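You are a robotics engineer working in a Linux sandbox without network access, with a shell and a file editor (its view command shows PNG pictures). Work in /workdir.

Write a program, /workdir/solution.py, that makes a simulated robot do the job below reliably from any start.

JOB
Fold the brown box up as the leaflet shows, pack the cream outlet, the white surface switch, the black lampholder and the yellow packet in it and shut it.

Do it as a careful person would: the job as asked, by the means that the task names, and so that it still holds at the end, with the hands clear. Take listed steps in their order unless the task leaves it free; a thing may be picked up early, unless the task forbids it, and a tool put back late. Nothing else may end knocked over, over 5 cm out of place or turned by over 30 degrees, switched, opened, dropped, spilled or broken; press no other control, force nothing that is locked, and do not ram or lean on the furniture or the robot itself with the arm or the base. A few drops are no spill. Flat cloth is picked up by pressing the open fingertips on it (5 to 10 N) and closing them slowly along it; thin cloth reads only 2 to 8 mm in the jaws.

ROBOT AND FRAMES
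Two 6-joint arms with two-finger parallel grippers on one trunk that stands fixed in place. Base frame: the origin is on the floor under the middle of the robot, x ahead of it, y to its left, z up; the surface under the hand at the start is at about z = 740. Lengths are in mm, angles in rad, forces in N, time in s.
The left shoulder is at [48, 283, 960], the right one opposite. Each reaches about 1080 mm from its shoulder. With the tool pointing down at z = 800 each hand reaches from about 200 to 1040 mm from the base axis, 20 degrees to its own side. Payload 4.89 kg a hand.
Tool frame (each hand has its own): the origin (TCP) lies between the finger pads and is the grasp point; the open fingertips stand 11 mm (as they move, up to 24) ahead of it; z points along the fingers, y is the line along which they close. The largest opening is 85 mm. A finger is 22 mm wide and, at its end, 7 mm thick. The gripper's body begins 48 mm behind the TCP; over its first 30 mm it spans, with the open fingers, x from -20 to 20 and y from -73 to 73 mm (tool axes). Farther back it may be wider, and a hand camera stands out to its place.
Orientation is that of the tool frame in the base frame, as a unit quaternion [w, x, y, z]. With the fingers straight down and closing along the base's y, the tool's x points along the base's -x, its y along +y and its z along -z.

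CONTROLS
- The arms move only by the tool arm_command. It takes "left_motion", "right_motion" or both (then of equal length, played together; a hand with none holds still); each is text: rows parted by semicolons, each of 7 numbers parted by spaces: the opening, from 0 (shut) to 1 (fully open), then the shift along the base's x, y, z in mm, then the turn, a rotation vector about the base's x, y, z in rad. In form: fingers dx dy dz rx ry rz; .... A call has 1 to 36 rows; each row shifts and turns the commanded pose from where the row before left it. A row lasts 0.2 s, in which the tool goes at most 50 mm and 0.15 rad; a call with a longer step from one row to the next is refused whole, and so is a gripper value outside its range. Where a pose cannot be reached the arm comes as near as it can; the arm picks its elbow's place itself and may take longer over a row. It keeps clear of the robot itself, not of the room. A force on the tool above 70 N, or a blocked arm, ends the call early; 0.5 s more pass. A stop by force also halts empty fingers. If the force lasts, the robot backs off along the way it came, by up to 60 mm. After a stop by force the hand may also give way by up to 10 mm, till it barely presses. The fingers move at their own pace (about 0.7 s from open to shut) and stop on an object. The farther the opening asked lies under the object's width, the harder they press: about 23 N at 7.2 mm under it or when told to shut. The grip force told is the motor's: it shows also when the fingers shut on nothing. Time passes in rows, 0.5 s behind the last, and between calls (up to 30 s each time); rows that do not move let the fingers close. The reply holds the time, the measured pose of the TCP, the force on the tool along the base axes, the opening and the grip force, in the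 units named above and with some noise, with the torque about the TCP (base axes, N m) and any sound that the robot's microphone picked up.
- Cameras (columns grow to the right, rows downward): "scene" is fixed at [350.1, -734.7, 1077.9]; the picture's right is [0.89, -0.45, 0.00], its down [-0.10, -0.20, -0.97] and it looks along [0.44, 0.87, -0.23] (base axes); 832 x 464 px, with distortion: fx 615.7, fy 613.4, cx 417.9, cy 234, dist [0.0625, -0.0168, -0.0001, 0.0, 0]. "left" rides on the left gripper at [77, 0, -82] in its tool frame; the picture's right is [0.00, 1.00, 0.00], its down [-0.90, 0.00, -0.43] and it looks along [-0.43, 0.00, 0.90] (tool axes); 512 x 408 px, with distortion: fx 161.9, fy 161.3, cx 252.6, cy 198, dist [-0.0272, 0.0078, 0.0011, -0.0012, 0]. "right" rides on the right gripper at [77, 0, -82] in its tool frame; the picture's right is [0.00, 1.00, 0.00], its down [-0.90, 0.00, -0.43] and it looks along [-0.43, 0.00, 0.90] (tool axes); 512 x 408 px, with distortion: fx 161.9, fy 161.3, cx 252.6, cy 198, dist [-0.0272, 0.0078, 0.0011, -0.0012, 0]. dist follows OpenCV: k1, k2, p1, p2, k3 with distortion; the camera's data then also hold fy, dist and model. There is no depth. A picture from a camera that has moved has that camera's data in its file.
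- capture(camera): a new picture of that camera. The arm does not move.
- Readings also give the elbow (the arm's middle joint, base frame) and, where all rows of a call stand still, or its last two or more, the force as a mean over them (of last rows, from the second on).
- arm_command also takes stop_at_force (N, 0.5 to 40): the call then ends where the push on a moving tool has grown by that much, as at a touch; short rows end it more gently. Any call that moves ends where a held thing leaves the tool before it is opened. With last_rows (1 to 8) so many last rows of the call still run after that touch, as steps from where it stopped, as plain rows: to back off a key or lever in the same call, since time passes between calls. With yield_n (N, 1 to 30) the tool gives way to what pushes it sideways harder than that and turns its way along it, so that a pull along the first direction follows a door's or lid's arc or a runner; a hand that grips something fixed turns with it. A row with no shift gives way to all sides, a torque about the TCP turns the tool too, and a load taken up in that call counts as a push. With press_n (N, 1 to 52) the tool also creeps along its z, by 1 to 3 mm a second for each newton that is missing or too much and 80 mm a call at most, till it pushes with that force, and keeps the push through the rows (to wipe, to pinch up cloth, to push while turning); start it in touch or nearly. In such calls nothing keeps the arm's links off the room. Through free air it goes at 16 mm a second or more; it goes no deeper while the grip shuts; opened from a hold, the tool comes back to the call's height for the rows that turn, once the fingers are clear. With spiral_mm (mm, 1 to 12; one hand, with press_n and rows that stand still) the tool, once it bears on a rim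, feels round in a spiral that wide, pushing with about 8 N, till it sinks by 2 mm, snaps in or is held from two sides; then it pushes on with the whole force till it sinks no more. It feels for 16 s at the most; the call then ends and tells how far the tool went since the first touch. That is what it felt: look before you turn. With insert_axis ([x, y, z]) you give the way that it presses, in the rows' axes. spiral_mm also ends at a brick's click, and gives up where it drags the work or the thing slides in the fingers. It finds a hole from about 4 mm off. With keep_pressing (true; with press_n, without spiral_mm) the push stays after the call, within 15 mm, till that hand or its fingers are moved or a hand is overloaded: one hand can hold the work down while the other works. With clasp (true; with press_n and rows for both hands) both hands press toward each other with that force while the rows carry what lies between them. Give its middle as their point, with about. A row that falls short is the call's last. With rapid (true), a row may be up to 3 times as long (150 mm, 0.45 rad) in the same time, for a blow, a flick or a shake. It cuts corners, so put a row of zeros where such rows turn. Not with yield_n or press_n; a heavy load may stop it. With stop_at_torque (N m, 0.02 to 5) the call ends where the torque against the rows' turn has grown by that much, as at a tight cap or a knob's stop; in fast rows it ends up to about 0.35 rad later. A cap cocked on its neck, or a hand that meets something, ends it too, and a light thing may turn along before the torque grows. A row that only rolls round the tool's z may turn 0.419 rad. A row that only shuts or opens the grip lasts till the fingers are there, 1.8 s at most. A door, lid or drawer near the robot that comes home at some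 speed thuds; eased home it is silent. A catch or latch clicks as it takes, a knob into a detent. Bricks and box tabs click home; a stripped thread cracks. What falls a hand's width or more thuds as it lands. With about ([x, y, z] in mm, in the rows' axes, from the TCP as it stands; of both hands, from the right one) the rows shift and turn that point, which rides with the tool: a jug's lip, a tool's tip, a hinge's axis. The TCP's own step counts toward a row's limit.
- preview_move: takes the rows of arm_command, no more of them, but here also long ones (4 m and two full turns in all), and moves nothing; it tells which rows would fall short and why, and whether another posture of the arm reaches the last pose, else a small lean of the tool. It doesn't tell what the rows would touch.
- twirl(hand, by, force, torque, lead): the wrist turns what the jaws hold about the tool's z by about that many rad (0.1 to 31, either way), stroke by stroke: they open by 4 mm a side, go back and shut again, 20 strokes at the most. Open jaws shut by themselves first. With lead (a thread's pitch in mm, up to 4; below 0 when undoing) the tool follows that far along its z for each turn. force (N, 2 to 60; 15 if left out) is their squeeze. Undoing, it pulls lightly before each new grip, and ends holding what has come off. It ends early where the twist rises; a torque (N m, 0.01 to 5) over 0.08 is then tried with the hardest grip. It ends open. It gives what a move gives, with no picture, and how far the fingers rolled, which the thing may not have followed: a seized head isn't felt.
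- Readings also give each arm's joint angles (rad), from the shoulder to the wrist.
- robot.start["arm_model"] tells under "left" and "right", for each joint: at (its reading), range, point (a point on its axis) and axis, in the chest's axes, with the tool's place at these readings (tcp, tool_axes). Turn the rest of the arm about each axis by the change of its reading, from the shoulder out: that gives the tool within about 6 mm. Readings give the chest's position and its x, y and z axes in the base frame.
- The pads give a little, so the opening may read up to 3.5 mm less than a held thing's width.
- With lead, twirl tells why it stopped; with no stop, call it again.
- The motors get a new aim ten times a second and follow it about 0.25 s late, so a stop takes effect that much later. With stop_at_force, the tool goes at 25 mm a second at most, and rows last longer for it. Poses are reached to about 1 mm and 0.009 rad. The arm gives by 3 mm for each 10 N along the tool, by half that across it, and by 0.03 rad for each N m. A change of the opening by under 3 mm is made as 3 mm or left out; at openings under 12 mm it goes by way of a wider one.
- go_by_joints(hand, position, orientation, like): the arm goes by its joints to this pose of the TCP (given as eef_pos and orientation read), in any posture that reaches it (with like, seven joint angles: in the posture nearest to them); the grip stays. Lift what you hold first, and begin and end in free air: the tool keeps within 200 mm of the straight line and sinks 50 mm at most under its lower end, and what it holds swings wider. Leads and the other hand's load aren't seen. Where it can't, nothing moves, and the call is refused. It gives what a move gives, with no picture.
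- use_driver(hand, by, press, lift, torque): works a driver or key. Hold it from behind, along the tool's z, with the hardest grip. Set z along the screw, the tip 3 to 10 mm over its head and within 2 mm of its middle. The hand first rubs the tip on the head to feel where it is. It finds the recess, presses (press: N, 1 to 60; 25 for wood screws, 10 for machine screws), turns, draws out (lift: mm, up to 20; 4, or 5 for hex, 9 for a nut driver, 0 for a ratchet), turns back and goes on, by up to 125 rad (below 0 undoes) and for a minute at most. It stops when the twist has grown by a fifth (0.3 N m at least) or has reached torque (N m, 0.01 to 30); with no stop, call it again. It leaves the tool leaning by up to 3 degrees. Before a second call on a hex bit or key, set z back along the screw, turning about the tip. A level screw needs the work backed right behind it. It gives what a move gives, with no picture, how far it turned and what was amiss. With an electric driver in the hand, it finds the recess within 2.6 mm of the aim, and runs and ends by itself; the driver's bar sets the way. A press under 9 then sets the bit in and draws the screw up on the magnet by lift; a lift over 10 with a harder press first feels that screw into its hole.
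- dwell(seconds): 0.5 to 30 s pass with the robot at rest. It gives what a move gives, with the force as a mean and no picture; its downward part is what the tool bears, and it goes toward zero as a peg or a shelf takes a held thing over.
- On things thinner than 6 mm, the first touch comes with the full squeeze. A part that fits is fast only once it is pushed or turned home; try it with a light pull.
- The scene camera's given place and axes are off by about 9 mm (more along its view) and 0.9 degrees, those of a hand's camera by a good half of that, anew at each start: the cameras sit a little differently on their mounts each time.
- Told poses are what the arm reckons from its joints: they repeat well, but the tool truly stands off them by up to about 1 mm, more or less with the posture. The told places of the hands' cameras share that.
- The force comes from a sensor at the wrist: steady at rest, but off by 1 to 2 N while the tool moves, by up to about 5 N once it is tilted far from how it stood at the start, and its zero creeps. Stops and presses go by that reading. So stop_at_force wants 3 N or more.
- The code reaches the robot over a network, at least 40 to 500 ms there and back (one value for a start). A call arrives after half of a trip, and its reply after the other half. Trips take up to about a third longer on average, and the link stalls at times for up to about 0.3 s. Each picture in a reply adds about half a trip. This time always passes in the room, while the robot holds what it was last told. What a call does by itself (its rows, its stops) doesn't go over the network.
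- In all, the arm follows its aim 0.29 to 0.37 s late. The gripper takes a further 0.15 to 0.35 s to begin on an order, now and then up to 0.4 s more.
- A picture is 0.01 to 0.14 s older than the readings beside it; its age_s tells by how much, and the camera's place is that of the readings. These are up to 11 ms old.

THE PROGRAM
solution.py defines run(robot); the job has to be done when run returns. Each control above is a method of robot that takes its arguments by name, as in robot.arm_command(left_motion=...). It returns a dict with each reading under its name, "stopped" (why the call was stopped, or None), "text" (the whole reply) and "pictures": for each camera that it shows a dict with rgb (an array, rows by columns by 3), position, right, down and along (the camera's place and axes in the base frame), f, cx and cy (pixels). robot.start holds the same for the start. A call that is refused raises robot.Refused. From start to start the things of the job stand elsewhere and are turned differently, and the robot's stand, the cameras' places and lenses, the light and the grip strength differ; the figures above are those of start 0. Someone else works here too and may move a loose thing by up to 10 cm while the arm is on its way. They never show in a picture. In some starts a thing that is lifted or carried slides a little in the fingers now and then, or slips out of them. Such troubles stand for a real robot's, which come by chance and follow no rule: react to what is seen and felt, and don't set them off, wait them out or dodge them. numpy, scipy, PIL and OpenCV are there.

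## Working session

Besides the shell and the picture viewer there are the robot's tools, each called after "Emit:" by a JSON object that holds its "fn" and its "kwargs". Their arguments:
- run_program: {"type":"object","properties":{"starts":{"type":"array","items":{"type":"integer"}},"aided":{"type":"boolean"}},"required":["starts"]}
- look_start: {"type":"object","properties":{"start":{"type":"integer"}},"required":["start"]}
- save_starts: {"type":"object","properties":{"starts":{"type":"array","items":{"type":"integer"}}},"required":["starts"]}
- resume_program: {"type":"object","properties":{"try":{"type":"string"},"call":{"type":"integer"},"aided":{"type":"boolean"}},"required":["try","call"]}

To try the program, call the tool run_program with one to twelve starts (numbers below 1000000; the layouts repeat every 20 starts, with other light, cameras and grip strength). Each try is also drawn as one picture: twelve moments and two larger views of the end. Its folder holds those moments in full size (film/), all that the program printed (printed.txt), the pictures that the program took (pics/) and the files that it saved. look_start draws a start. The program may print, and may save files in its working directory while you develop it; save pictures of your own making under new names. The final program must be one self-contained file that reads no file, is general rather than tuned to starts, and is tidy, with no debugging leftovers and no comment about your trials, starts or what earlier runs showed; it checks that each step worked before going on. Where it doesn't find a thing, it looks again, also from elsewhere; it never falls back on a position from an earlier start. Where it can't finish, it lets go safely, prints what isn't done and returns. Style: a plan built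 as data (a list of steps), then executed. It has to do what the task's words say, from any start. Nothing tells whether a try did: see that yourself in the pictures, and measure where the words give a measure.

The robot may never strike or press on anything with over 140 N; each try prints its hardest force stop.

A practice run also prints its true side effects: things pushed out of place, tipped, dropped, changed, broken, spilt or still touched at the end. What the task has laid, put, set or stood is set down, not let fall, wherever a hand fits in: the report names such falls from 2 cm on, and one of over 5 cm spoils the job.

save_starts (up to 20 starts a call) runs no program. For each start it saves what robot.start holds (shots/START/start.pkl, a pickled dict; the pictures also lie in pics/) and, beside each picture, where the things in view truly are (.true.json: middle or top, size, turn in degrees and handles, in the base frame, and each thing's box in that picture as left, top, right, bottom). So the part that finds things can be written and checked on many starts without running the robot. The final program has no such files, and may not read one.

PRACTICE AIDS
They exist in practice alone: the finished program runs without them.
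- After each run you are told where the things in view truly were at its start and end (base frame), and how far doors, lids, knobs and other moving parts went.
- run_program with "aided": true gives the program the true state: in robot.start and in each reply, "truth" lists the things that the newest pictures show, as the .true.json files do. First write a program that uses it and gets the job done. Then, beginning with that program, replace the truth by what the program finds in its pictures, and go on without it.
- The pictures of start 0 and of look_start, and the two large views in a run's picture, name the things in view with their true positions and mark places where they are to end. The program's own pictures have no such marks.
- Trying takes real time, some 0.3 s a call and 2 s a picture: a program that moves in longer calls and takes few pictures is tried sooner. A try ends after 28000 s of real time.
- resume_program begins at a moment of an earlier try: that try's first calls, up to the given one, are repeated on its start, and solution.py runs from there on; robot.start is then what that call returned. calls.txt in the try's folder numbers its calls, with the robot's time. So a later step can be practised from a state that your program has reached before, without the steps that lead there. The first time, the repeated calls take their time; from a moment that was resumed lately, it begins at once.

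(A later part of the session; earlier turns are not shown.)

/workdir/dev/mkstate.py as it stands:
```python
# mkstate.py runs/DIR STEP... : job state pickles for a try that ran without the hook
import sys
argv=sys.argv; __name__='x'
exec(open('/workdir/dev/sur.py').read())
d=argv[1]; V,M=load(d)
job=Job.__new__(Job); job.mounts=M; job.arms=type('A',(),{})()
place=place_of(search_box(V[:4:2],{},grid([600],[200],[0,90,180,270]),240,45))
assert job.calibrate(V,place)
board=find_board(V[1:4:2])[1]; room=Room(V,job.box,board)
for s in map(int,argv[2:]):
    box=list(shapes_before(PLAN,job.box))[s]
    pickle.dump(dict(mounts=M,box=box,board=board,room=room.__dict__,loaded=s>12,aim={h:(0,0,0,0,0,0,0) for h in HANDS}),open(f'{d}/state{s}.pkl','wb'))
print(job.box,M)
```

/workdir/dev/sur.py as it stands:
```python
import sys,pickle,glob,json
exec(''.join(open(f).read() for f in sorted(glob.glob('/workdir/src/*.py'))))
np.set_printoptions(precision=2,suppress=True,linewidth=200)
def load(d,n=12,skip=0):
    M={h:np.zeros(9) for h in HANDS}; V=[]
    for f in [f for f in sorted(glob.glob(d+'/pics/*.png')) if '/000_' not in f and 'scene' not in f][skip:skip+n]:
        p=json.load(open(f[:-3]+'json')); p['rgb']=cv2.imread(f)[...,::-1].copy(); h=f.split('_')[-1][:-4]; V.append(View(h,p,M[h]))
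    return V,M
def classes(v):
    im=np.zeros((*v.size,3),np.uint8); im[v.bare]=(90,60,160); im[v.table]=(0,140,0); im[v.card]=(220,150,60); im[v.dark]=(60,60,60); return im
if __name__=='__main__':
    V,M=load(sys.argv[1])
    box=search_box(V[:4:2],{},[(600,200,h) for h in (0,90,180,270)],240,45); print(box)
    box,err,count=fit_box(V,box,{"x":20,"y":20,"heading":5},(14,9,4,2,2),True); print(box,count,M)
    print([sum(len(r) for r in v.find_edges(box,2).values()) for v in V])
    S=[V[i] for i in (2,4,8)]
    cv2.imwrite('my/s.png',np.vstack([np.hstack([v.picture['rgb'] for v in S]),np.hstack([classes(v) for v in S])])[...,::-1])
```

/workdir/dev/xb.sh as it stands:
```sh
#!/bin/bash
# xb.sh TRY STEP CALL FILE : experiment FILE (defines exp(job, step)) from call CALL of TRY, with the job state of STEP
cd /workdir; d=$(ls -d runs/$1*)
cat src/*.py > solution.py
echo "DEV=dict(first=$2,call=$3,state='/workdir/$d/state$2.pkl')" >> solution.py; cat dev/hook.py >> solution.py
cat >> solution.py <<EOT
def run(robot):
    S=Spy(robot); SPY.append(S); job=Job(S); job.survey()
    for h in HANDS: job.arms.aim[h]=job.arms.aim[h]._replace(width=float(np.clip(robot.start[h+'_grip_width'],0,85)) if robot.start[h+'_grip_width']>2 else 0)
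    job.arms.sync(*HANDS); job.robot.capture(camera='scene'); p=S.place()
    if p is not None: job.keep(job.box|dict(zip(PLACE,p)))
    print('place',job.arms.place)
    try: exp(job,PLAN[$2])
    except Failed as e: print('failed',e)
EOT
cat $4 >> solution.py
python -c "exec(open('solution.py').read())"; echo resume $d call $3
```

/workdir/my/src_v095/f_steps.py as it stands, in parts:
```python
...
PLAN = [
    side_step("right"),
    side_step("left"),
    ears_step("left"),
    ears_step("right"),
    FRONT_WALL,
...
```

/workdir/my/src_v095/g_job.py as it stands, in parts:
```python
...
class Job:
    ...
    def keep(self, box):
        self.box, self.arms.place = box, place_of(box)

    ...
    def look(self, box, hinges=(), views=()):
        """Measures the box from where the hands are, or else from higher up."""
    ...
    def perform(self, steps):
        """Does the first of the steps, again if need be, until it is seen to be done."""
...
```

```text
truly, at the end (base frame, mm): brown box middle [529.0, 232.0, 741.0], turned -98.0 degrees; brown box left lid wing middle [543.0, 318.0, 772.0], turned to 89.4 degrees (shut 90.0, open 0.0); brown box right lid wing middle [520.0, 146.0, 772.0], turned to 91.9 degrees (shut 90.0, open 0.0); brown box left side middle [542.0, 323.0, 766.0], turned to 89.2 degrees (shut 90.0, open 0.0); brown box right side middle [517.0, 141.0, 766.0], turned to 89.2 degrees (shut 90.0, open 0.0); brown box wall top middle [451.0, 243.0, 791.0], turned to 88.7 degrees (shut 90.0, open 0.0); brown box lid middle [534.0, 231.0, 790.0], turned to 90.4 degrees (shut 90.0, open 0.0); brown box lid flap middle [459.0, 242.0, 770.0], turned to 89.6 degrees (shut 90.0, open 0.0); brown box front wall middle [448.0, 243.0, 766.0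], turned to 89.4 degrees (shut 90.0, open 0.0); brown box back wall middle [610.0, 221.0, 766.0], turned to 89.6 degrees (shut 90.0, open 0.0); small black board middle [503.0, -98.0, 745.0], turned 24.0 degrees; blue work t-shirt middle [873.0, 524.0, 790.0], its own corners (two of the hem, then the upper outer ends) [[972.0, 481.0, 746.0], [940.0, 499.0, 745.0], [971.0, 564.0, 774.0], [970.0, 549.0, 748.0]], the middle of its top edge [815.0, 546.0, 822.0], 12% lying open
truly, parts that move: brown box back wall turns from 90 (shut) to 0 (open) degrees: -0 at the start, -0 to 90.5 on the way, 89.6 at the end; brown box left side turns from 90 (shut) to 0 (open) degrees: 0 at the start, 0 to 134.1 on the way, 89.2 at the end; brown box left back ear turns from 90 (shut) to 0 (open) degrees: 0 at the start, 0 to 159.9 on the way, 89.6 at the end; brown box front wall turns from 90 (shut) to 0 (open) degrees: -0 at the start, -0 to 92.2 on the way, 89.4 at the end; brown box right side turns from 90 (shut) to 0 (open) degrees: 0 at the start, 0 to 132.5 on the way, 89.2 at the end; brown box left front ear turns from 90 (shut) to 0 (open) degrees: -0 at the start, -0 to 154.7 on the way, 89.6 at the end; brown box right back ear turns from 90 (shut) to 0 (open) degrees: 0 at the start, 0 to 156.9 on the way, 89.6 at the end; brown box wall top turns from 90 (shut) to 0 (open) degrees: -0 at the start, -0.8 to 97.2 on the way, 88.7 at the end
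done: raise the right side
done: raise the left side
done: turn in the left ears
done: turn in the right ears
done: raise the front wall
done: roll in the inner wall
done: raise the back wall
done: lay the lid down
done: fold the flap
done: fold the left wing
done: fold the right wing
done: stand the lid up
done: pack the cream outlet
done: pack the white surface switch
done: pack the black lampholder
done: pack the yellow packet
done: shut the lid

start 404047: the program ran to its end; ended at 1438 s after 667 calls; force stops 0; side effects: none; picture: runs/096_start404047/film.png
truly, at the start (base frame, mm): brown box middle [503.0, 207.0, 741.0], turned -81.0 degrees; cream outlet middle [558.0, -167.0, 765.0], turned -159.0 degrees; brown box inside top [505.0, 207.0, 743.0], turned -81.0 degrees; white surface switch middle [472.0, -200.0, 763.0], turned -159.0 degrees; black lampholder middle [521.0, -69.0, 766.0], turned -159.0 degrees; yellow packet middle [435.0, -102.0, 761.0], turned -159.0 degrees; brown box left back ear middle [589.0, 338.0, 741.0], turned to 0.0 degrees (shut 90.0, open 0.0); brown box left lid wing middle [694.0, 344.0, 741.0], turned to 0.0 degrees (shut 90.0, open 0.0); brown box back wall middle [608.0, 223.0, 741.0], turned to -0.0 degrees (shut 90.0, open 0.0); brown box left side middle [485.0, 321.0, 741.0], turned to 0.0 degrees (shut 90.0, open 0.0); small black board middle [499.0, -137.0, 745.0], turned -159.0 degrees; brown box lid middle [708.0, 239.0, 741.0], turned to -0.0 degrees (shut 90.0, open 0.0); card box leaflet middle [824.0, -172.0, 873.0], turned -100.0 degrees; brown box lid flap middle [803.0, 254.0, 741.0], turned to -0.0 degrees (shut 90.0, open 0.0); brown box left front ear middle [379.0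, 304.0, 741.0], turned to -0.0 degrees (shut 90.0, open 0.0); white face plate middle [640.0, -495.0, 757.0], turned -90.0 degrees
truly, at the end (base frame, mm): brown box middle [473.0, 153.0, 741.0], turned -75.0 degrees; brown box right lid wing middle [498.0, 70.0, 772.0], turned to 92.0 degrees (shut 90.0, open 0.0); brown box left lid wing middle [452.0, 237.0, 772.0], turned to 89.8 degrees (shut 90.0, open 0.0); brown box right side middle [497.0, 64.0, 766.0], turned to 89.1 degrees (shut 90.0, open 0.0); brown box left side middle [448.0, 242.0, 766.0], turned to 89.1 degrees (shut 90.0, open 0.0); brown box wall top middle [397.0, 132.0, 791.0], turned to 86.4 degrees (shut 90.0, open 0.0); brown box lid middle [478.0, 154.0, 791.0], turned to 90.4 degrees (shut 90.0, open 0.0); brown box lid flap middle [404.0, 134.0, 771.0], turned to 89.6 degrees (shut 90.0, open 0.0); brown box inner wall middle [401.0, 133.0, 767.0], turned to 92.8 degrees (shut 90.0, open 0.0); small black board middle [499.0, -137.0, 745.0], turned -159.0 degrees; brown box front wall middle [394.0, 131.0, 766.0], turned to 89.4 degrees (shut 90.0, open 0.0); brown box back wall middle [552.0, 175.0, 766.0], turned to 89.5 degrees (shut 90.0, open 0.0); card box leaflet middle [824.0, -172.0, 873.0], turned -100.0 degrees
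truly, parts that move: brown box left back ear turns from 90 (shut) to 0 (open) degrees: 0 at the start, 0 to 157.6 on the way, 89.6 at the end; brown box left lid wing turns from 90 (shut) to 0 (open) degrees: 0 at the start, 0 to 155.4 on the way, 89.8 at the end; brown box back wall turns from 90 (shut) to 0 (open) degrees: -0 at the start, -0 to 90.5 on the way, 89.5 at the end; brown box left side turns from 90 (shut) to 0 (open) degrees: 0 at the start, 0 to 134 on the way, 89.1 at the end; brown box lid turns from 90 (shut) to 0 (open) degrees: -0 at the start, -0 to 90.4 on the way, 90.4 at the end; brown box lid flap turns from 90 (shut) to 0 (open) degrees: -0 at the start, -1.3 to 109.7 on the way, 89.6 at the end; brown box left front ear turns from 90 (shut) to 0 (open) degrees: -0 at the start, -0 to 155.4 on the way, 89.6 at the end; brown box right lid wing turns from 90 (shut) to 0 (open) degrees: 0 at the start, 0 to 154.1 on the way, 92 at the end
done: raise the right side
done: raise the left side
done: turn in the left ears
done: turn in the right ears
done: raise the front wall
done: roll in the inner wall
done: raise the back wall
done: lay the lid down
done: fold the flap
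done: fold the left wing
done: fold the right wing
done: stand the lid up
done: pack the cream outlet
done: pack the white surface switch
done: pack the black lampholder
done: pack the yellow packet
done: shut the lid

start 515148: the program ran to its end; ended at 1501 s after 638 calls; force stops 0; side effects: none; picture: runs/096_start515148/film.png
truly, at the start (base frame, mm): brown box middle [671.0, 130.0, 741.0], turned -100.0 degrees; cream outlet middle [648.0, -156.0, 765.0], turned -49.0 degrees; brown box inside top [672.0, 130.0, 743.0], turned -100.0 degrees; white surface switch middle [708.0, -226.0, 763.0], turned -49.0 degrees; black lampholder middle [569.0, -226.0, 766.0], turned -49.0 degrees; yellow packet middle [629.0, -295.0, 761.0], turned -49.0 degrees; brown box right front ear middle [544.0, 35.0, 741.0], turned to -0.0 degrees (shut 90.0, open 0.0); brown box front wall middle [566.0, 149.0, 741.0], turned to -0.0 degrees (shut 90.0, open 0.0); brown box wall top middle [539.0, 154.0, 741.0], turned to -0.0 degrees (shut 90.0, open 0.0); brown box inner wall middle [512.0, 159.0, 741.0], turned to -0.0 degrees (shut 90.0, open 0.0); brown box right side middle [650.0, 16.0, 741.0], turned to 0.0 degrees (shut 90.0, open 0.0); brown box left front ear middle [586.0, 263.0, 741.0], turned to -0.0 degrees (shut 90.0, open 0.0); brown box left side middle [691.0, 244.0, 741.0], turned to 0.0 degrees (shut 90.0, open 0.0); brown box right back ear middle [754.0, -3.0, 741.0], turned to 0.0 degrees (shut 90.0, open 0.0); brown box back wall middle [775.0, 111.0, 741.0], turned to -0.0 degrees (shut 90.0, open 0.0); small black board middle [640.0, -223.0, 745.0], turned -49.0 degrees
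truly, at the end (base frame, mm): brown box middle [572.0, 18.0, 741.0], turned -74.0 degrees; brown box right lid wing middle [597.0, -64.0, 772.0], turned to 92.2 degrees (shut 90.0, open 0.0); brown box left lid wing middle [551.0, 103.0, 771.0], turned to 89.6 degrees (shut 90.0, open 0.0); brown box right side middle [596.0, -70.0, 766.0], turned to 89.2 degrees (shut 90.0, open 0.0); brown box left side middle [547.0, 107.0, 766.0], turned to 89.2 degrees (shut 90.0, open 0.0); brown box wall top middle [496.0, -3.0, 791.0], turned to 89.2 degrees (shut 90.0, open 0.0); brown box lid middle [577.0, 19.0, 790.0], turned to 90.4 degrees (shut 90.0, open 0.0); small black board middle [640.0, -223.0, 745.0], turned -49.0 degrees; brown box lid flap middle [503.0, -1.0, 770.0], turned to 89.7 degrees (shut 90.0, open 0.0); brown box front wall middle [493.0, -4.0, 766.0], turned to 89.4 degrees (shut 90.0, open 0.0); brown box back wall middle [651.0, 40.0, 766.0], turned to 89.7 degrees (shut 90.0, open 0.0)
truly, parts that move: brown box right front ear turns from 90 (shut) to 0 (open) degrees: -0 at the start, -0 to 155.6 on the way, 89.6 at the end; brown box front wall turns from 90 (shut) to 0 (open) degrees: -0 at the start, -0 to 92.1 on the way, 89.4 at the end; brown box wall top turns from 90 (shut) to 0 (open) degrees: -0 at the start, -0 to 97 on the way, 89.2 at the end; brown box inner wall turns from 90 (shut) to 0 (open) degrees: -0 at the start, -0 to 108.3 on the way, 90 at the end; brown box right side turns from 90 (shut) to 0 (open) degrees: 0 at the start, 0 to 132.4 on the way, 89.2 at the end; brown box left front ear turns from 90 (shut) to 0 (open) degrees: -0 at the start, -0 to 157.6 on the way, 89.6 at the end; brown box left side turns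 from 90 (shut) to 0 (open) degrees: 0 at the start, 0 to 134.1 on the way, 89.2 at the end; brown box right back ear turns from 90 (shut) to 0 (open) degrees: 0 at the start, 0 to 158.6 on the way, 89.6 at the end
done: raise the right side
done: raise the left side
done: turn in the left ears
done: turn in the right ears
done: raise the front wall
done: roll in the inner wall
done: raise the back wall
done: lay the lid down
done: fold the flap
done: fold the left wing
done: fold the right wing
done: stand the lid up
done: pack the cream outlet
done: pack the white surface switch
done: pack the black lampholder
done: pack the yellow packet
done: shut the lid

start 678910: the program ran to its end; ended at 1711 s after 720 calls; force stops 0; side effects: none; picture: runs/096_start678910/film.png
truly, at the start (base frame, mm): brown box middle [678.0, 210.0, 741.0], turned -88.0 degrees; cream outlet middle [756.0, -19.0, 765.0], turned -80.0 degrees; brown box inside top [680.0, 210.0, 743.0], turned -88.0 degrees; white surface switch middle [773.0, -109.0, 763.0], turned -80.0 degrees; black lampholder middle [653.0, -37.0, 766.0], turned -80.0 degrees; yellow packet middle [669.0, -128.0, 761.0], turned -80.0 degrees; brown box left front ear middle [566.0, 321.0, 741.0], turned to -0.0 degrees (shut 90.0, open 0.0); brown box left side middle [673.0, 326.0, 741.0], turned to 0.0 degrees (shut 90.0, open 0.0); brown box front wall middle [572.0, 205.0, 741.0], turned to -0.0 degrees (shut 90.0, open 0.0); brown box wall top middle [544.0, 204.0, 741.0], turned to -0.0 degrees (shut 90.0, open 0.0); brown box inner wall middle [516.0, 203.0, 741.0], turned to -0.0 degrees (shut 90.0, open 0.0); small black board middle [715.0, -72.0, 745.0], turned -80.0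 degrees; brown box left back ear middle [779.0, 330.0, 741.0], turned to 0.0 degrees (shut 90.0, open 0.0); brown box back wall middle [784.0, 214.0, 741.0], turned to -0.0 degrees (shut 90.0, open 0.0); brown box right front ear middle [575.0, 89.0, 741.0], turned to -0.0 degrees (shut 90.0, open 0.0); brown box right side middle [683.0, 94.0, 741.0], turned to 0.0 degrees (shut 90.0, open 0.0)
truly, at the end (base frame, mm): brown box middle [592.0, 174.0, 741.0], turned -82.0 degrees; brown box right lid wing middle [606.0, 89.0, 772.0], turned to 91.4 degrees (shut 90.0, open 0.0); brown box left lid wing middle [581.0, 260.0, 772.0], turned to 90.3 degrees (shut 90.0, open 0.0); brown box right side middle [605.0, 83.0, 766.0], turned to 89.2 degrees (shut 90.0, open 0.0); brown box left side middle [578.0, 265.0, 766.0], turned to 89.2 degrees (shut 90.0, open 0.0); brown box left front ear middle [505.0, 225.0, 766.0], turned to 89.6 degrees (shut 90.0, open 0.0); brown box wall top middle [514.0, 163.0, 791.0], turned to 88.6 degrees (shut 90.0, open 0.0); brown box lid middle [597.0, 175.0, 790.0], turned to 90.2 degrees (shut 90.0, open 0.0); brown box lid flap middle [521.0, 164.0, 770.0], turned to 89.9 degrees (shut 90.0, open 0.0); brown box front wall middle [511.0, 162.0, 766.0], turned to 89.4 degrees (shut 90.0, open 0.0); small black board middle [715.0, -72.0, 745.0], turned -80.0 degrees; brown box back wall middle [672.0, 186.0, 766.0], turned to 89.9 degrees (shut 90.0, open 0.0)
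truly, parts that move: brown box left front ear turns from 90 (shut) to 0 (open) degrees: -0 at the start, -0.1 to 156.1 on the way, 89.6 at the end; brown box left side turns from 90 (shut) to 0 (open) degrees: 0 at the start, 0 to 134.2 on the way, 89.2 at the end; brown box front wall turns from 90 (shut) to 0 (open) degrees: -0 at the start, -0 to 92.1 on the way, 89.4 at the end; brown box wall top turns from 90 (shut) to 0 (open) degrees: -0 at the start, -0 to 97.3 on the way, 88.6 at the end; brown box inner wall turns from 90 (shut) to 0 (open) degrees: -0 at the start, -0.2 to 108.9 on the way, 90.6 at the end; brown box left back ear turns from 90 (shut) to 0 (open) degrees: 0 at the start, -0.1 to 155.1 on the way, 89.6 at the end; brown box back wall turns from 90 (shut) to 0 (open) degrees: -0 at the start, -0 to 90.5 on the way, 89.9 at the end; brown box right front ear turns from 90 (shut) to 0 (open) degrees: -0 at the start, -0 to 156.8 on the way, 89.6 at the end
done: raise the right side
done: raise the left side
done: turn in the left ears
done: turn in the right ears
done: raise the front wall
done: roll in the inner wall
done: raise the back wall
done: lay the lid down
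done: fold the flap
done: fold the left wing
done: fold the right wing
done: stand the lid up
done: pack the cream outlet
the white surface switch has slipped out of the jaws
done: pack the white surface switch
done: pack the black lampholder
done: pack the yellow packet
done: shut the lid

start 777778: the program ran to its end; ended at 1641 s after 644 calls; force stops 0; side effects: none; picture: runs/096_start777778/film.png
truly, at the start (base frame, mm): brown box middle [560.0, 146.0, 741.0], turned -95.0 degrees; cream outlet middle [655.0, -105.0, 765.0], turned -87.0 degrees; brown box inside top [562.0, 146.0, 743.0], turned -95.0 degrees; white surface switch middle [661.0, -197.0, 763.0], turned -87.0 degrees; black lampholder middle [550.0, -111.0, 766.0], turned -87.0 degrees; yellow packet middle [556.0, -203.0, 761.0], turned -87.0 degrees; brown box left back ear middle [675.0, 253.0, 741.0], turned to 0.0 degrees (shut 90.0, open 0.0); brown box left side middle [569.0, 262.0, 741.0], turned to 0.0 degrees (shut 90.0, open 0.0); brown box back wall middle [666.0, 137.0, 741.0], turned to -0.0 degrees (shut 90.0, open 0.0); brown box left lid wing middle [778.0, 234.0, 741.0], turned to 0.0 degrees (shut 90.0, open 0.0); brown box lid middle [766.0, 129.0, 741.0], turned to -0.0 degrees (shut 90.0, open 0.0); brown box left front ear middle [462.0, 271.0, 741.0], turned to -0.0 degrees (shut 90.0, open 0.0); small black board middle [608.0, -153.0, 745.0], turned -87.0 degrees; brown box front wall middle [454.0, 155.0, 741.0], turned to -0.0 degrees (shut 90.0, open 0.0); brown box right back ear middle [656.0, 22.0, 741.0], turned to 0.0 degrees (shut 90.0, open 0.0); brown box right side middle [550.0, 30.0, 741.0], turned to 0.0 degrees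 (shut 90.0, open 0.0)
truly, at the end (base frame, mm): brown box middle [503.0, 112.0, 741.0], turned -78.0 degrees; brown box left lid wing middle [486.0, 198.0, 772.0], turned to 90.1 degrees (shut 90.0, open 0.0); brown box right lid wing middle [523.0, 28.0, 772.0], turned to 91.8 degrees (shut 90.0, open 0.0); brown box left side middle [483.0, 202.0, 766.0], turned to 89.2 degrees (shut 90.0, open 0.0); brown box right side middle [522.0, 22.0, 766.0], turned to 89.2 degrees (shut 90.0, open 0.0); brown box left front ear middle [413.0, 157.0, 766.0], turned to 89.6 degrees (shut 90.0, open 0.0); brown box wall top middle [426.0, 96.0, 791.0], turned to 89.3 degrees (shut 90.0, open 0.0); brown box lid middle [508.0, 113.0, 790.0], turned to 90.7 degrees (shut 90.0, open 0.0); brown box lid flap middle [433.0, 97.0, 770.0], turned to 89.3 degrees (shut 90.0, open 0.0); brown box front wall middle [423.0, 95.0, 766.0], turned to 89.4 degrees (shut 90.0, open 0.0); small black board middle [608.0, -153.0, 745.0], turned -87.0 degrees; brown box back wall middle [583.0, 130.0, 766.0], turned to 89.4 degrees (shut 90.0, open 0.0)
truly, parts that move: brown box left back ear turns from 90 (shut) to 0 (open) degrees: 0 at the start, 0 to 158.3 on the way, 89.5 at the end; brown box left side turns from 90 (shut) to 0 (open) degrees: 0 at the start, 0 to 134 on the way, 89.2 at the end; brown box back wall turns from 90 (shut) to 0 (open) degrees: -0 at the start, -0 to 90.5 on the way, 89.4 at the end; brown box left lid wing turns from 90 (shut) to 0 (open) degrees: 0 at the start, 0 to 156.4 on the way, 90.1 at the end; brown box lid turns from 90 (shut) to 0 (open) degrees: -0 at the start, -0 to 90.7 on the way, 90.7 at the end; brown box left front ear turns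 from 90 (shut) to 0 (open) degrees: -0 at the start, -0 to 154.8 on the way, 89.6 at the end; brown box front wall turns from 90 (shut) to 0 (open) degrees: -0 at the start, -0 to 92.2 on the way, 89.4 at the end; brown box right back ear turns from 90 (shut) to 0 (open) degrees: 0 at the start, 0 to 156.9 on the way, 89.5 at the end
done: raise the right side
done: raise the left side
done: turn in the left ears
done: turn in the right ears
done: raise the front wall
done: roll in the inner wall
done: raise the back wall
done: lay the lid down
done: fold the flap
done: fold the left wing
done: fold the right wing
done: stand the lid up
done: pack the cream outlet
done: pack the white surface switch
done: pack the black lampholder
done: pack the yellow packet
done: shut the lid

start 850011: the program ran to its end; ended at 1563 s after 666 calls; force stops 0; side effects: none; picture: runs/096_start850011/film.png
truly, at the start (base frame, mm): brown box middle [685.0, 244.0, 741.0], turned 30.0 degrees; cream outlet middle [532.0, -76.0, 765.0], turned 8.0 degrees; brown box inside top [684.0, 245.0, 743.0], turned 30.0 degrees; white surface switch middle [624.0, -64.0, 763.0], turned 8.0 degrees; black lampholder middle [546.0, -180.0, 766.0], turned 8.0 degrees; yellow packet middle [637.0, -168.0, 761.0], turned 8.0 degrees; brown box front wall middle [738.0, 152.0, 741.0], turned to -0.0 degrees (shut 90.0, open 0.0); brown box right side middle [786.0, 302.0, 741.0], turned to 0.0 degrees (shut 90.0, open 0.0); brown box wall top middle [752.0, 127.0, 741.0], turned to -0.0 degrees (shut 90.0, open 0.0); brown box left side middle [584.0, 186.0, 741.0], turned to 0.0 degrees (shut 90.0, open 0.0); brown box back wall middle [632.0, 336.0, 741.0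], turned to -0.0 degrees (shut 90.0, open 0.0); brown box right front ear middle [839.0, 208.0, 741.0], turned to -0.0 degrees (shut 90.0, open 0.0); brown box inner wall middle [765.0, 104.0, 741.0], turned to -0.0 degrees (shut 90.0, open 0.0); brown box left front ear middle [638.0, 93.0, 741.0], turned to -0.0 degrees (shut 90.0, open 0.0); brown box right back ear middle [733.0, 393.0, 741.0], turned to 0.0 degrees (shut 90.0, open 0.0); brown box left back ear middle [532.0, 278.0, 741.0], turned to 0.0 degrees (shut 90.0, open 0.0)
truly, at the end (base frame, mm): brown box middle [557.0, 166.0, 741.0], turned -75.0 degrees; brown box left lid wing middle [538.0, 251.0, 772.0], turned to 90.0 degrees (shut 90.0, open 0.0); brown box right lid wing middle [582.0, 83.0, 772.0], turned to 91.8 degrees (shut 90.0, open 0.0); brown box right side middle [581.0, 77.0, 766.0], turned to 89.2 degrees (shut 90.0, open 0.0); brown box left side middle [534.0, 255.0, 766.0], turned to 89.2 degrees (shut 90.0, open 0.0); brown box left front ear middle [466.0, 207.0, 766.0], turned to 89.6 degrees (shut 90.0, open 0.0); brown box wall top middle [481.0, 146.0, 791.0], turned to 88.5 degrees (shut 90.0, open 0.0); brown box lid middle [563.0, 167.0, 790.0], turned to 90.8 degrees (shut 90.0, open 0.0); brown box lid flap middle [489.0, 148.0, 770.0], turned to 89.2 degrees (shut 90.0, open 0.0); small black board middle [584.0, -121.0, 745.0], turned 7.0 degrees; brown box front wall middle [478.0, 145.0, 766.0], turned to 89.4 degrees (shut 90.0, open 0.0); brown box back wall middle [637.0, 187.0, 766.0], turned to 89.2 degrees (shut 90.0, open 0.0); card box leaflet middle [919.0, -188.0, 873.0], turned -108.0 degrees
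truly, parts that move: brown box front wall turns from 90 (shut) to 0 (open) degrees: -0 at the start, -0 to 92.1 on the way, 89.4 at the end; brown box right side turns from 90 (shut) to 0 (open) degrees: 0 at the start, 0 to 133.2 on the way, 89.2 at the end; brown box wall top turns from 90 (shut) to 0 (open) degrees: -0 at the start, -0 to 97.1 on the way, 88.5 at the end; brown box left side turns from 90 (shut) to 0 (open) degrees: 0 at the start, 0 to 134.2 on the way, 89.2 at the end; brown box back wall turns from 90 (shut) to 0 (open) degrees: -0 at the start, -0 to 90.5 on the way, 89.2 at the end; brown box right front ear turns from 90 (shut) to 0 (open) degrees: -0 at the start, -0 to 155.1 on the way, 89.6 at the end; brown box inner wall turns from 90 (shut) to 0 (open) degrees: -0 at the start, -0.1 to 109 on the way, 90.7 at the end; brown box left front ear turns from 90 (shut) to 0 (open) degrees: -0 at the start, -0.1 to 154 on the way, 89.6 at the end
done: raise the right side
done: raise the left side
done: turn in the left ears
done: turn in the right ears
done: raise the front wall
done: roll in the inner wall
done: raise the back wall
done: lay the lid down
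done: fold the flap
done: fold the left wing
done: fold the right wing
done: stand the lid up
done: pack the cream outlet
done: pack the white surface switch
done: pack the black lampholder
done: pack the yellow packet
done: shut the lid

start 999989: the program ran to its end; ended at 1519 s after 688 calls; force stops 0; side effects: none; picture: runs/096_start999989/film.png
truly, at the start (base frame, mm): brown box middle [683.0, 150.0, 741.0], turned -120.0 degrees; cream outlet middle [712.0, -235.0, 765.0], turned 168.0 degrees; brown box inside top [685.0, 150.0, 743.0], turned -120.0 degrees; white surface switch middle [622.0, -216.0, 763.0], turned 168.0 degrees; black lampholder middle [734.0, -133.0, 766.0], turned 168.0 degrees; yellow packet middle [644.0, -113.0, 761.0], turned 168.0 degrees; brown box front wall middle [591.0, 203.0, 741.0], turned to -0.0 degrees (shut 90.0, open 0.0); brown box wall top middle [567.0, 217.0, 741.0], turned to -0.0 degrees (shut 90.0, open 0.0); brown box inner wall middle [543.0, 231.0, 741.0], turned to -0.0 degrees (shut 90.0, open 0.0); brown box right front ear middle [532.0, 104.0, 741.0], turned to -0.0 degrees (shut 90.0, open 0.0); brown box right side middle [625.0, 50.0, 741.0], turned to 0.0 degrees (shut 90.0, open 0.0); small black board middle [678.0, -177.0, 745.0], turned 168.0 degrees; brown box left front ear middle [648.0, 305.0, 741.0], turned to -0.0 degrees (shut 90.0, open 0.0); brown box left side middle [741.0, 251.0, 741.0], turned to 0.0 degrees (shut 90.0, open 0.0); white face plate middle [740.0, -595.0, 757.0], turned -90.0 degrees; card box leaflet middle [974.0, -299.0, 873.0], turned -98.0 degrees
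truly, at the end (base frame, mm): brown box middle [547.0, 79.0, 741.0], turned -81.0 degrees; brown box right lid wing middle [563.0, -6.0, 771.0], turned to 92.7 degrees (shut 90.0, open 0.0); brown box left lid wing middle [535.0, 165.0, 771.0], turned to 90.0 degrees (shut 90.0, open 0.0); brown box right side middle [562.0, -12.0, 766.0], turned to 89.2 degrees (shut 90.0, open 0.0); brown box left side middle [532.0, 169.0, 766.0], turned to 89.2 degrees (shut 90.0, open 0.0); brown box wall top middle [469.0, 66.0, 791.0], turned to 89.1 degrees (shut 90.0, open 0.0); brown box lid middle [552.0, 79.0, 790.0], turned to 90.7 degrees (shut 90.0, open 0.0); brown box lid flap middle [477.0, 67.0, 770.0], turned to 89.3 degrees (shut 90.0, open 0.0); brown box front wall middle [466.0, 66.0, 766.0], turned to 89.4 degrees (shut 90.0, open 0.0); brown box back wall middle [628.0, 92.0, 766.0], turned to 89.5 degrees (shut 90.0, open 0.0); small black board middle [678.0, -177.0, 745.0], turned 168.0 degrees
truly, parts that move: brown box front wall turns from 90 (shut) to 0 (open) degrees: -0 at the start, -0 to 92 on the way, 89.4 at the end; brown box wall top turns from 90 (shut) to 0 (open) degrees: -0 at the start, -0 to 96.9 on the way, 89.1 at the end; brown box inner wall turns from 90 (shut) to 0 (open) degrees: -0 at the start, -0 to 108.3 on the way, 90.1 at the end; brown box right front ear turns from 90 (shut) to 0 (open) degrees: -0 at the start, -0 to 156 on the way, 89.6 at the end; brown box right side turns from 90 (shut) to 0 (open) degrees: 0 at the start, 0 to 131.7 on the way, 89.2 at the end; brown box left front ear turns from 90 (shut) to 0 (open) degrees: -0 at the start, -0.2 to 154.8 on the way, 89.6 at the end; brown box left side turns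 from 90 (shut) to 0 (open) degrees: 0 at the start, 0 to 134.3 on the way, 89.2 at the end; brown box back wall turns from 90 (shut) to 0 (open) degrees: -0 at the start, -0 to 90.5 on the way, 89.5 at the end
done: raise the right side
done: raise the left side
done: turn in the left ears
done: turn in the right ears
done: raise the front wall
done: roll in the inner wall
done: raise the back wall
done: lay the lid down
done: fold the flap
done: fold the left wing
done: fold the right wing
done: stand the lid up
done: pack the cream outlet
done: pack the white surface switch
done: pack the black lampholder
done: pack the yellow packet
done: shut the lid
```

```bash
cd /workdir
tail -22 runs/096_start41821/calls.txt; ls runs/096_start41821/pics | grep png | sort -n | tail -8 | tr '\n' ' '
```

```text
628 1375.2 s arm_command
629 1375.3 s capture
630 1375.4 s capture
631 1377.5 s arm_command
632 1379.4 s arm_command
633 1387.4 s arm_command
634 1388.3 s arm_command
635 1391.5 s arm_command
636 1393.0 s arm_command
637 1394.6 s arm_command
638 1396.1 s arm_command
639 1397.0 s arm_command
640 1398.0 s arm_command
641 1399.7 s arm_command
642 1402.3 s arm_command
643 1404.4 s arm_command
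644 1406.2 s arm_command
645 1409.9 s arm_command
646 1411.2 s arm_command
647 1412.2 s arm_command
648 1413.8 s arm_command
649 1415.4 s arm_command
662_left.png 663_right.png 670_right.png 671_left.png 672_right.png 673_right.png 683_left.png 684_right.png 
```

View /workdir/runs/096_start41821/film.png

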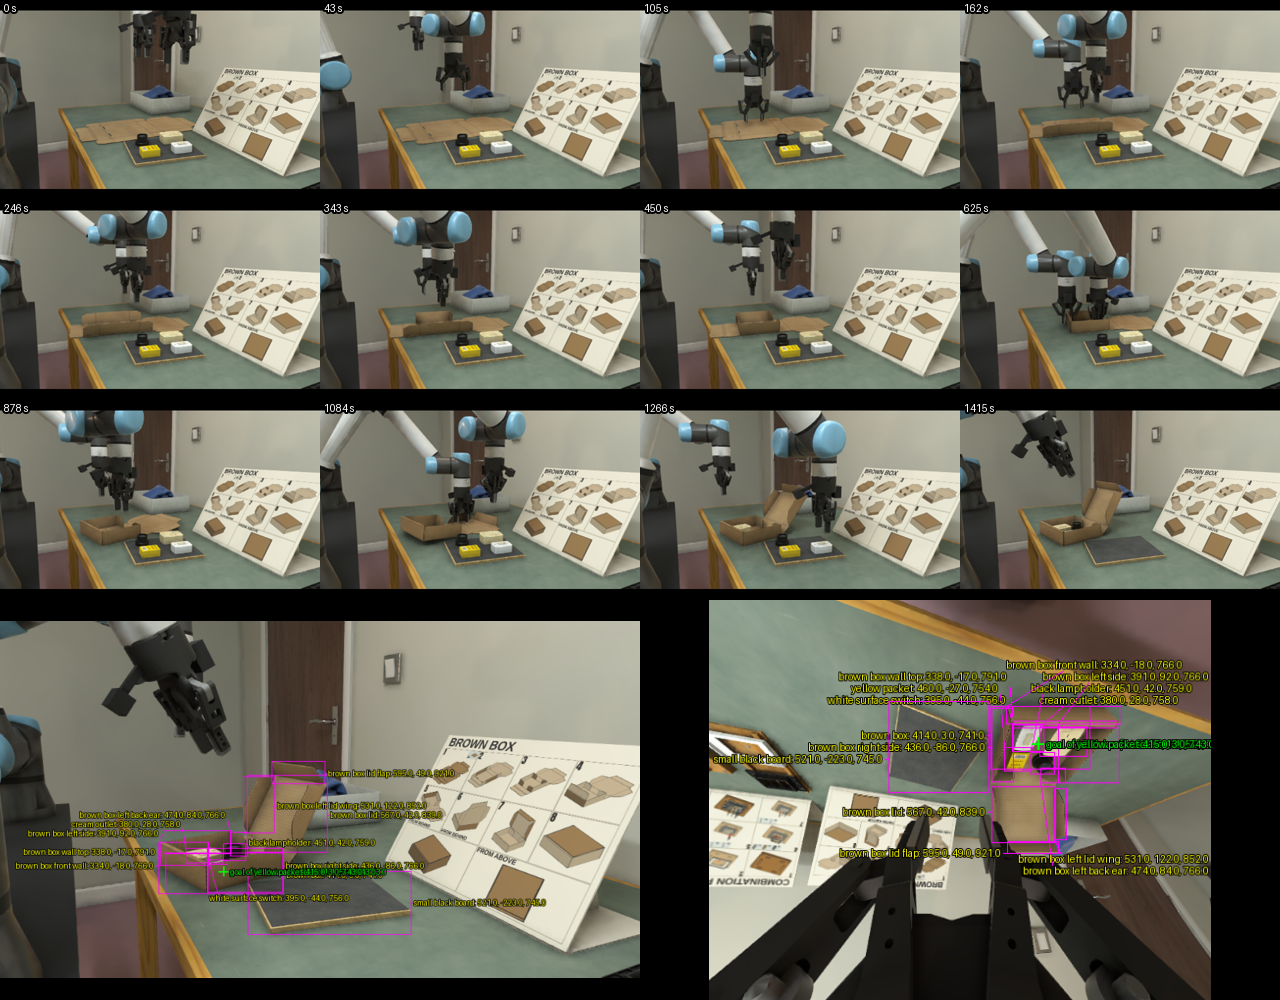

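```bash
cd /workdir && grep capture runs/096_start41821/calls.txt | tail -7; python dev/mkstate.py runs/096_start41821 16 >/dev/null && cat > dev/e_x.py <<'E'
def exp(job,step):
    job.keep(job.look(job.box)); job.perform(PLAN[16:])
E
dev/xb.sh 096_start41821 16 619 dev/e_x.py
```

```text
609 1342.3 s capture
616 1354.4 s capture
617 1354.5 s capture
618 1354.6 s capture
619 1355.3 s capture
629 1375.3 s capture
630 1375.4 s capture
resume runs/096_start41821 call 619
```

Emit:
{"fn": "resume_program", "kwargs": {"try": "096_start41821", "call": 619, "aided": true}}

```text
start 41821: the program ran to its end; ended at 1415 s after 33 calls; force stops 0; side effects: none; picture: runs/097_start41821/film.png
truly, at the start (base frame, mm): brown box middle [487.0, 47.0, 741.0], turned -92.0 degrees; cream outlet middle [578.0, -187.0, 765.0], turned -99.0 degrees; brown box inside top [488.0, 47.0, 743.0], turned -92.0 degrees; white surface switch middle [563.0, -277.0, 763.0], turned -99.0 degrees; black lampholder middle [474.0, -169.0, 766.0], turned -99.0 degrees; yellow packet middle [459.0, -260.0, 761.0], turned -99.0 degrees; small black board middle [521.0, -223.0, 745.0], turned -99.0 degrees; brown box back wall middle [593.0, 44.0, 741.0], turned to -0.0 degrees (shut 90.0, open 0.0); brown box right back ear middle [589.0, -72.0, 741.0], turned to 0.0 degrees (shut 90.0, open 0.0); brown box right side middle [483.0, -69.0, 741.0], turned to 0.0 degrees (shut 90.0, open 0.0); brown box lid middle [694.0, 41.0, 741.0], turned to -0.0 degrees (shut 90.0, open 0.0); brown box left back ear middle [596.0, 160.0, 741.0], turned to 0.0 degrees (shut 90.0, open 0.0); brown box left side middle [490.0, 163.0, 741.0], turned to 0.0 degrees (shut 90.0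, open 0.0); brown box right lid wing middle [694.0, -65.0, 741.0], turned to 0.0 degrees (shut 90.0, open 0.0); brown box front wall middle [380.0, 50.0, 741.0], turned to -0.0 degrees (shut 90.0, open 0.0); brown box left lid wing middle [700.0, 146.0, 741.0], turned to 0.0 degrees (shut 90.0, open 0.0)
truly, at the end (base frame, mm): brown box middle [414.0, 3.0, 741.0], turned -76.0 degrees; cream outlet middle [380.0, 28.0, 758.0], turned -76.0 degrees; brown box inside top [415.0, 3.0, 743.0], turned -76.0 degrees; white surface switch middle [395.0, -44.0, 756.0], turned -77.0 degrees; black lampholder middle [451.0, 42.0, 759.0], turned -86.0 degrees; yellow packet middle [459.0, -27.0, 754.0], turned -76.0 degrees; brown box left side middle [391.0, 92.0, 766.0], turned to 89.2 degrees (shut 90.0, open 0.0); brown box left lid wing middle [531.0, 123.0, 852.0], turned to 89.8 degrees (shut 90.0, open 0.0); brown box left back ear middle [474.0, 85.0, 766.0], turned to 88.0 degrees (shut 90.0, open 0.0); brown box right side middle [437.0, -86.0, 766.0], turned to 89.2 degrees (shut 90.0, open 0.0); brown box wall top middle [338.0, -17.0, 791.0], turned to 89.1 degrees (shut 90.0, open 0.0); brown box front wall middle [334.0, -18.0, 766.0], turned to 89.4 degrees (shut 90.0, open 0.0); brown box inner wall middle [341.0, -16.0, 766.0], turned to 90.0 degrees (shut 90.0, open 0.0); small black board middle [521.0, -223.0, 745.0], turned -99.0 degrees; brown box lid middle [567.0, 42.0, 839.0], turned to 17.4 degrees (shut 90.0, open 0.0); brown box back wall middle [511.0, 27.0, 758.0], turned to 41.3 degrees (shut 90.0, open 0.0)
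truly, parts that move: brown box back wall turns from 90 (shut) to 0 (open) degrees: -0 at the start, -0 to 85.6 on the way, 41.3 at the end; brown box right back ear turns from 90 (shut) to 0 (open) degrees: 0 at the start, 0 to 158 on the way, 89.4 at the end; brown box right side turns from 90 (shut) to 0 (open) degrees: 0 at the start, 0 to 132.9 on the way, 89.2 at the end; brown box lid turns from 90 (shut) to 0 (open) degrees: -0 at the start, -0 to 46.5 on the way, 17.4 at the end; brown box left back ear turns from 90 (shut) to 0 (open) degrees: 0 at the start, -0.2 to 155.5 on the way, 88 at the end; brown box left side turns from 90 (shut) to 0 (open) degrees: 0 at the start, 0 to 134.2 on the way, 89.2 at the end; brown box right lid wing turns from 90 (shut) to 0 (open) degrees: 0 at the start, 0 to 155.8 on the way, 93.1 at the end; brown box front wall turns from 90 (shut) to 0 (open) degrees: -0 at the start, -0 to 92 on the way, 89.4 at the end
place [414.    2.2  13.9]
  646> right hand out of reach, approached as far as the arm can: row 5 (row 5: the arm would meet the robot's body; short by 10.0 mm and 0.0 rad)
shut the lid: an arm would meet the robot
  652> right hand out of reach, approached as far as the arm can: row 1 (row 1: the arm would meet the robot's body; short by 16.0 mm and 0.0 rad)
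failed an arm would meet the robot
```

```bash
cd /workdir && tail -24 runs/097_start41821/trace.txt | cut -c1-150
```

```text
631 1373s press_n insert_axis keep_pressing r(-80,-45,50.3 r-0 l-31,-0 w52) f[-3,0,20]  
632 1375s  l(207,131,213.9 r-90 l15,0 w77) f[0,0,1] [r21] fl64 
633 1378s  l(206,35,214.5 r-90 l15,-0 w77) f[1,0,1] [r20]  
  635 at [413.8   2.4  14.1] moved [ 2.3  1.7 -0.1] err [-0.2  0.2  0.2]  c0.000 1s
636 1380s  l(208,36,214.6 r-90 l15,-0 w77) f[0,0,0] [r20]  
637 1382s  l(207,34,129.7 r-90 l15,0 w77) f[1,0,1] [r20]  
638 1390s  l(-20,35,162.9 r-90 l15,0 w77) f[1,0,1] [r20] lid34 
639 1391s  l(-23,35,159.0 r-90 l15,0 w77) f[2,0,1] [r20]  
640 1394s stop_at_force l(-41,34,141.4 r-90 l15,0 w77) f[1,0,2] [r21] Lb90 lid46 
641 1396s  l(-37,34,140.7 r-90 l15,0 w68) f[1,0,2] [r20]  
642 1397s  l(-33,34,139.6 r-90 l15,0 w60) f[1,1,1] [r20]  
643 1399s  l(-30,35,138.9 r-90 l15,0 w53) f[0,0,2] [r20]  
644 1400s  r(-96,-46,58.8 r0 l-29,0 w50) f[1,2,-1] fl66 STOP
645 1401s  r(-95,-45,67.1 r0 l-30,0 w50) f[0,1,-1]  
646 1403s  r(-110,-161,106.7 r-0 l-30,-0 w40) f[0,2,-1]  
  646> right hand out of reach, approached as far as the arm can: row 5 (row 5: the arm would meet the robot's body; short by 10.0 mm and 0.0 rad)
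647 1405s  l(-29,34,163.5 r-90 l14,0 w53) f[1,0,1] lid38 fl65 
648 1408s  l(-30,33,250.1 r-90 l14,0 w53) f[1,0,0] lid17 
## shut the lid: an arm would meet the robot
649 1409s  l(-30,200,249.9 r-90 l14,0 w53) f[1,-1,1]  
650 1413s  l(20,200,130.1 r0 l-0,-0 w0) f[0,-1,0] Lb88 
651 1414s  r(-109,-161,130.2 r-0 l-30,-0 w40) f[0,2,-1]  
652 1415s  r(-110,-184,129.8 r0 l-30,-0 w40) f[0,2,-1]  
  652> right hand out of reach, approached as far as the arm can: row 1 (row 1: the arm would meet the robot's body; short by 16.0 mm and 0.0 rad)
```

View /workdir/runs/096_start123403/film.png

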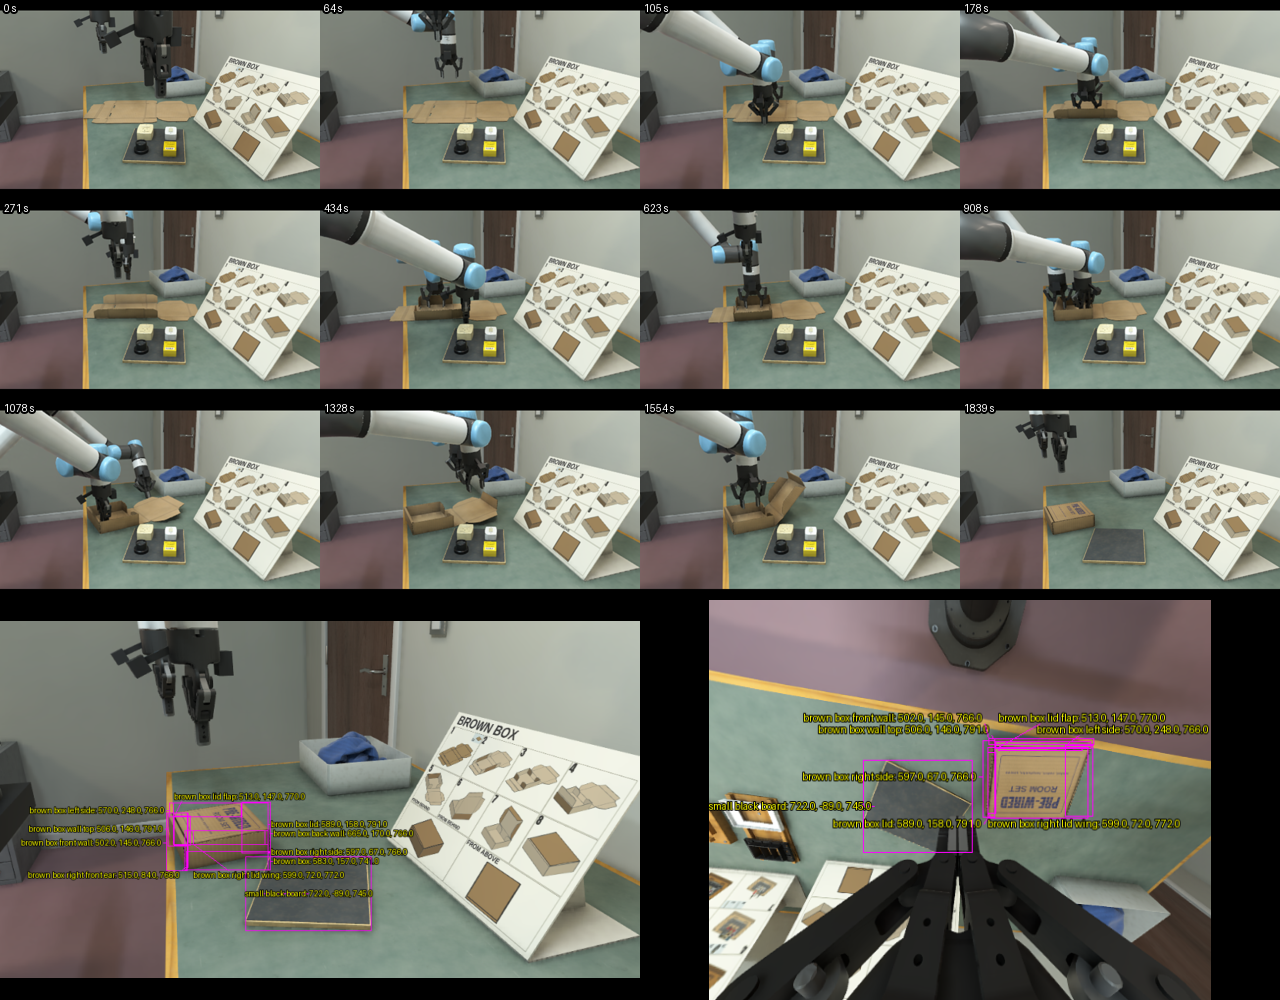

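```bash
cd /workdir; cat dev/armaudit.py; grep capture runs/096_start123403/calls.txt | awk '{printf "%s@%d ",$1,$2}' | cut -c1-900; echo; ls runs/096_start123403/pics | grep png | sort -n | sed -n 16,75p | tr '\n' ' '
```

```text
# dense box-frame paths of every step (mock robot) against the capsule model, over box places
__name__='x'
exec(open('/workdir/dev/armarm.py').read())
ROWS=[]
class Mock(Arms):
    def __init__(s): s.place=np.zeros(3); s.aim={'left':Pose(-5,80,130),'right':Pose(-5,-80,130)}; s.reading={h+'_grip_width':0 for h in HANDS}
    def measured(s,h): return s.aim[h]
    def in_base(s,h,p): return p
    def force(s,h): return np.array([*(5*np.sign(s.aim[h][:2])),0])
    def wait(s,t): pass
    def move(s,paths,step,swing=7.5,still=0,carrying=False,**o):
        for poses in s.fill_in(paths,[list(p) for p in zip(*paths.values())],25,7.5):
            s.aim.update(zip(paths,poses)); ROWS.append((s.aim['left'],s.aim['right']))
        return False
    def press(s,h,p,f,**o): s.push(h,p)
job=Job.__new__(Job); job.arms=Mock(); job.view=lambda h:None; job.locate=lambda v,b,h=():b; job.box=dict(x=0,y=0,heading=0); job.homes={}; job.board=np.array([60,-300,0.])
def reach(hand,item,*a): job.arms.go(hand,Pose(60,-260,150,width=85)); return Pose(60,-260,24)
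job.reach_for=reach; spot_item=lambda *a:1; take=lambda a,h,i,g:(a.go(h,g),i.width)[1]
PATHS=[]
for st in PLAN:
    ROWS.clear(); st.action(job,st); job.inspect(st); PATHS.append(list(ROWS))
BOXES=list(shapes_before(PLAN,dict(x=0,y=0,heading=0)))
def worst(i,place):
    return min(((*gap(l,r,place),k) for k,(l,r) in enumerate(PATHS[i])),key=lambda g:g[0])
class Open(Room):
    def __init__(s): s.edge=0
    def gap(s,kind,points,places): return np.full(lay(points,places).shape[:-1],999.)
3@3 4@3 6@6 7@6 10@13 12@17 14@24 16@28 19@34 21@38 23@44 25@48 33@75 34@76 55@140 56@140 58@143 59@144 66@161 67@162 96@247 97@248 99@250 100@251 110@287 111@288 119@305 120@306 145@374 146@375 148@376 149@377 157@403 158@404 179@460 180@460 182@462 183@462 191@490 192@490 219@560 220@561 222@563 223@563 233@608 234@608 242@626 243@626 268@696 269@696 271@699 272@699 282@747 283@747 292@770 293@770 315@835 316@835 318@838 319@838 324@849 325@849 327@851 328@852 337@878 338@878 369@950 370@950 372@952 373@952 383@991 384@992 393@1011 394@1011 403@1032 404@1032 432@1111 433@1111 435@1114 436@1114 445@1135 446@1135 459@1173 460@1173 462@1175 463@1176 473@1211 474@1211 483@1232 484@1232 514@1316 515@1317 517@1319 518@1320 526@1339 527@1339 548@1403 549@1404 551@1405 552@1406 560@1425 561@1426 582@1489 583@1489 585@1492 586@1492 595@1514 596@1515 611@1561 612@1562 614@1565 615@1565 620@1576 

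043_left.png 044_right.png 073_left.png 074_right.png 076_left.png 077_right.png 086_left.png 087_right.png 123_left.png 124_right.png 126_left.png 127_right.png 139_left.png 140_right.png 149_left.png 150_right.png 178_left.png 179_right.png 181_left.png 182_right.png 191_left.png 192_right.png 216_left.png 217_right.png 219_left.png 220_right.png 229_left.png 230_right.png 259_left.png 260_right.png 262_left.png 263_right.png 274_left.png 275_right.png 284_left.png 285_right.png 312_left.png 313_right.png 315_left.png 316_right.png 327_left.png 328_right.png 338_left.png 339_right.png 362_left.png 363_right.png 365_left.png 366_right.png 371_left.png 372_right.png 374_left.png 375_right.png 385_left.png 386_right.png 418_left.png 419_right.png 421_left.png 422_right.png 433_left.png 434_right.png 
```

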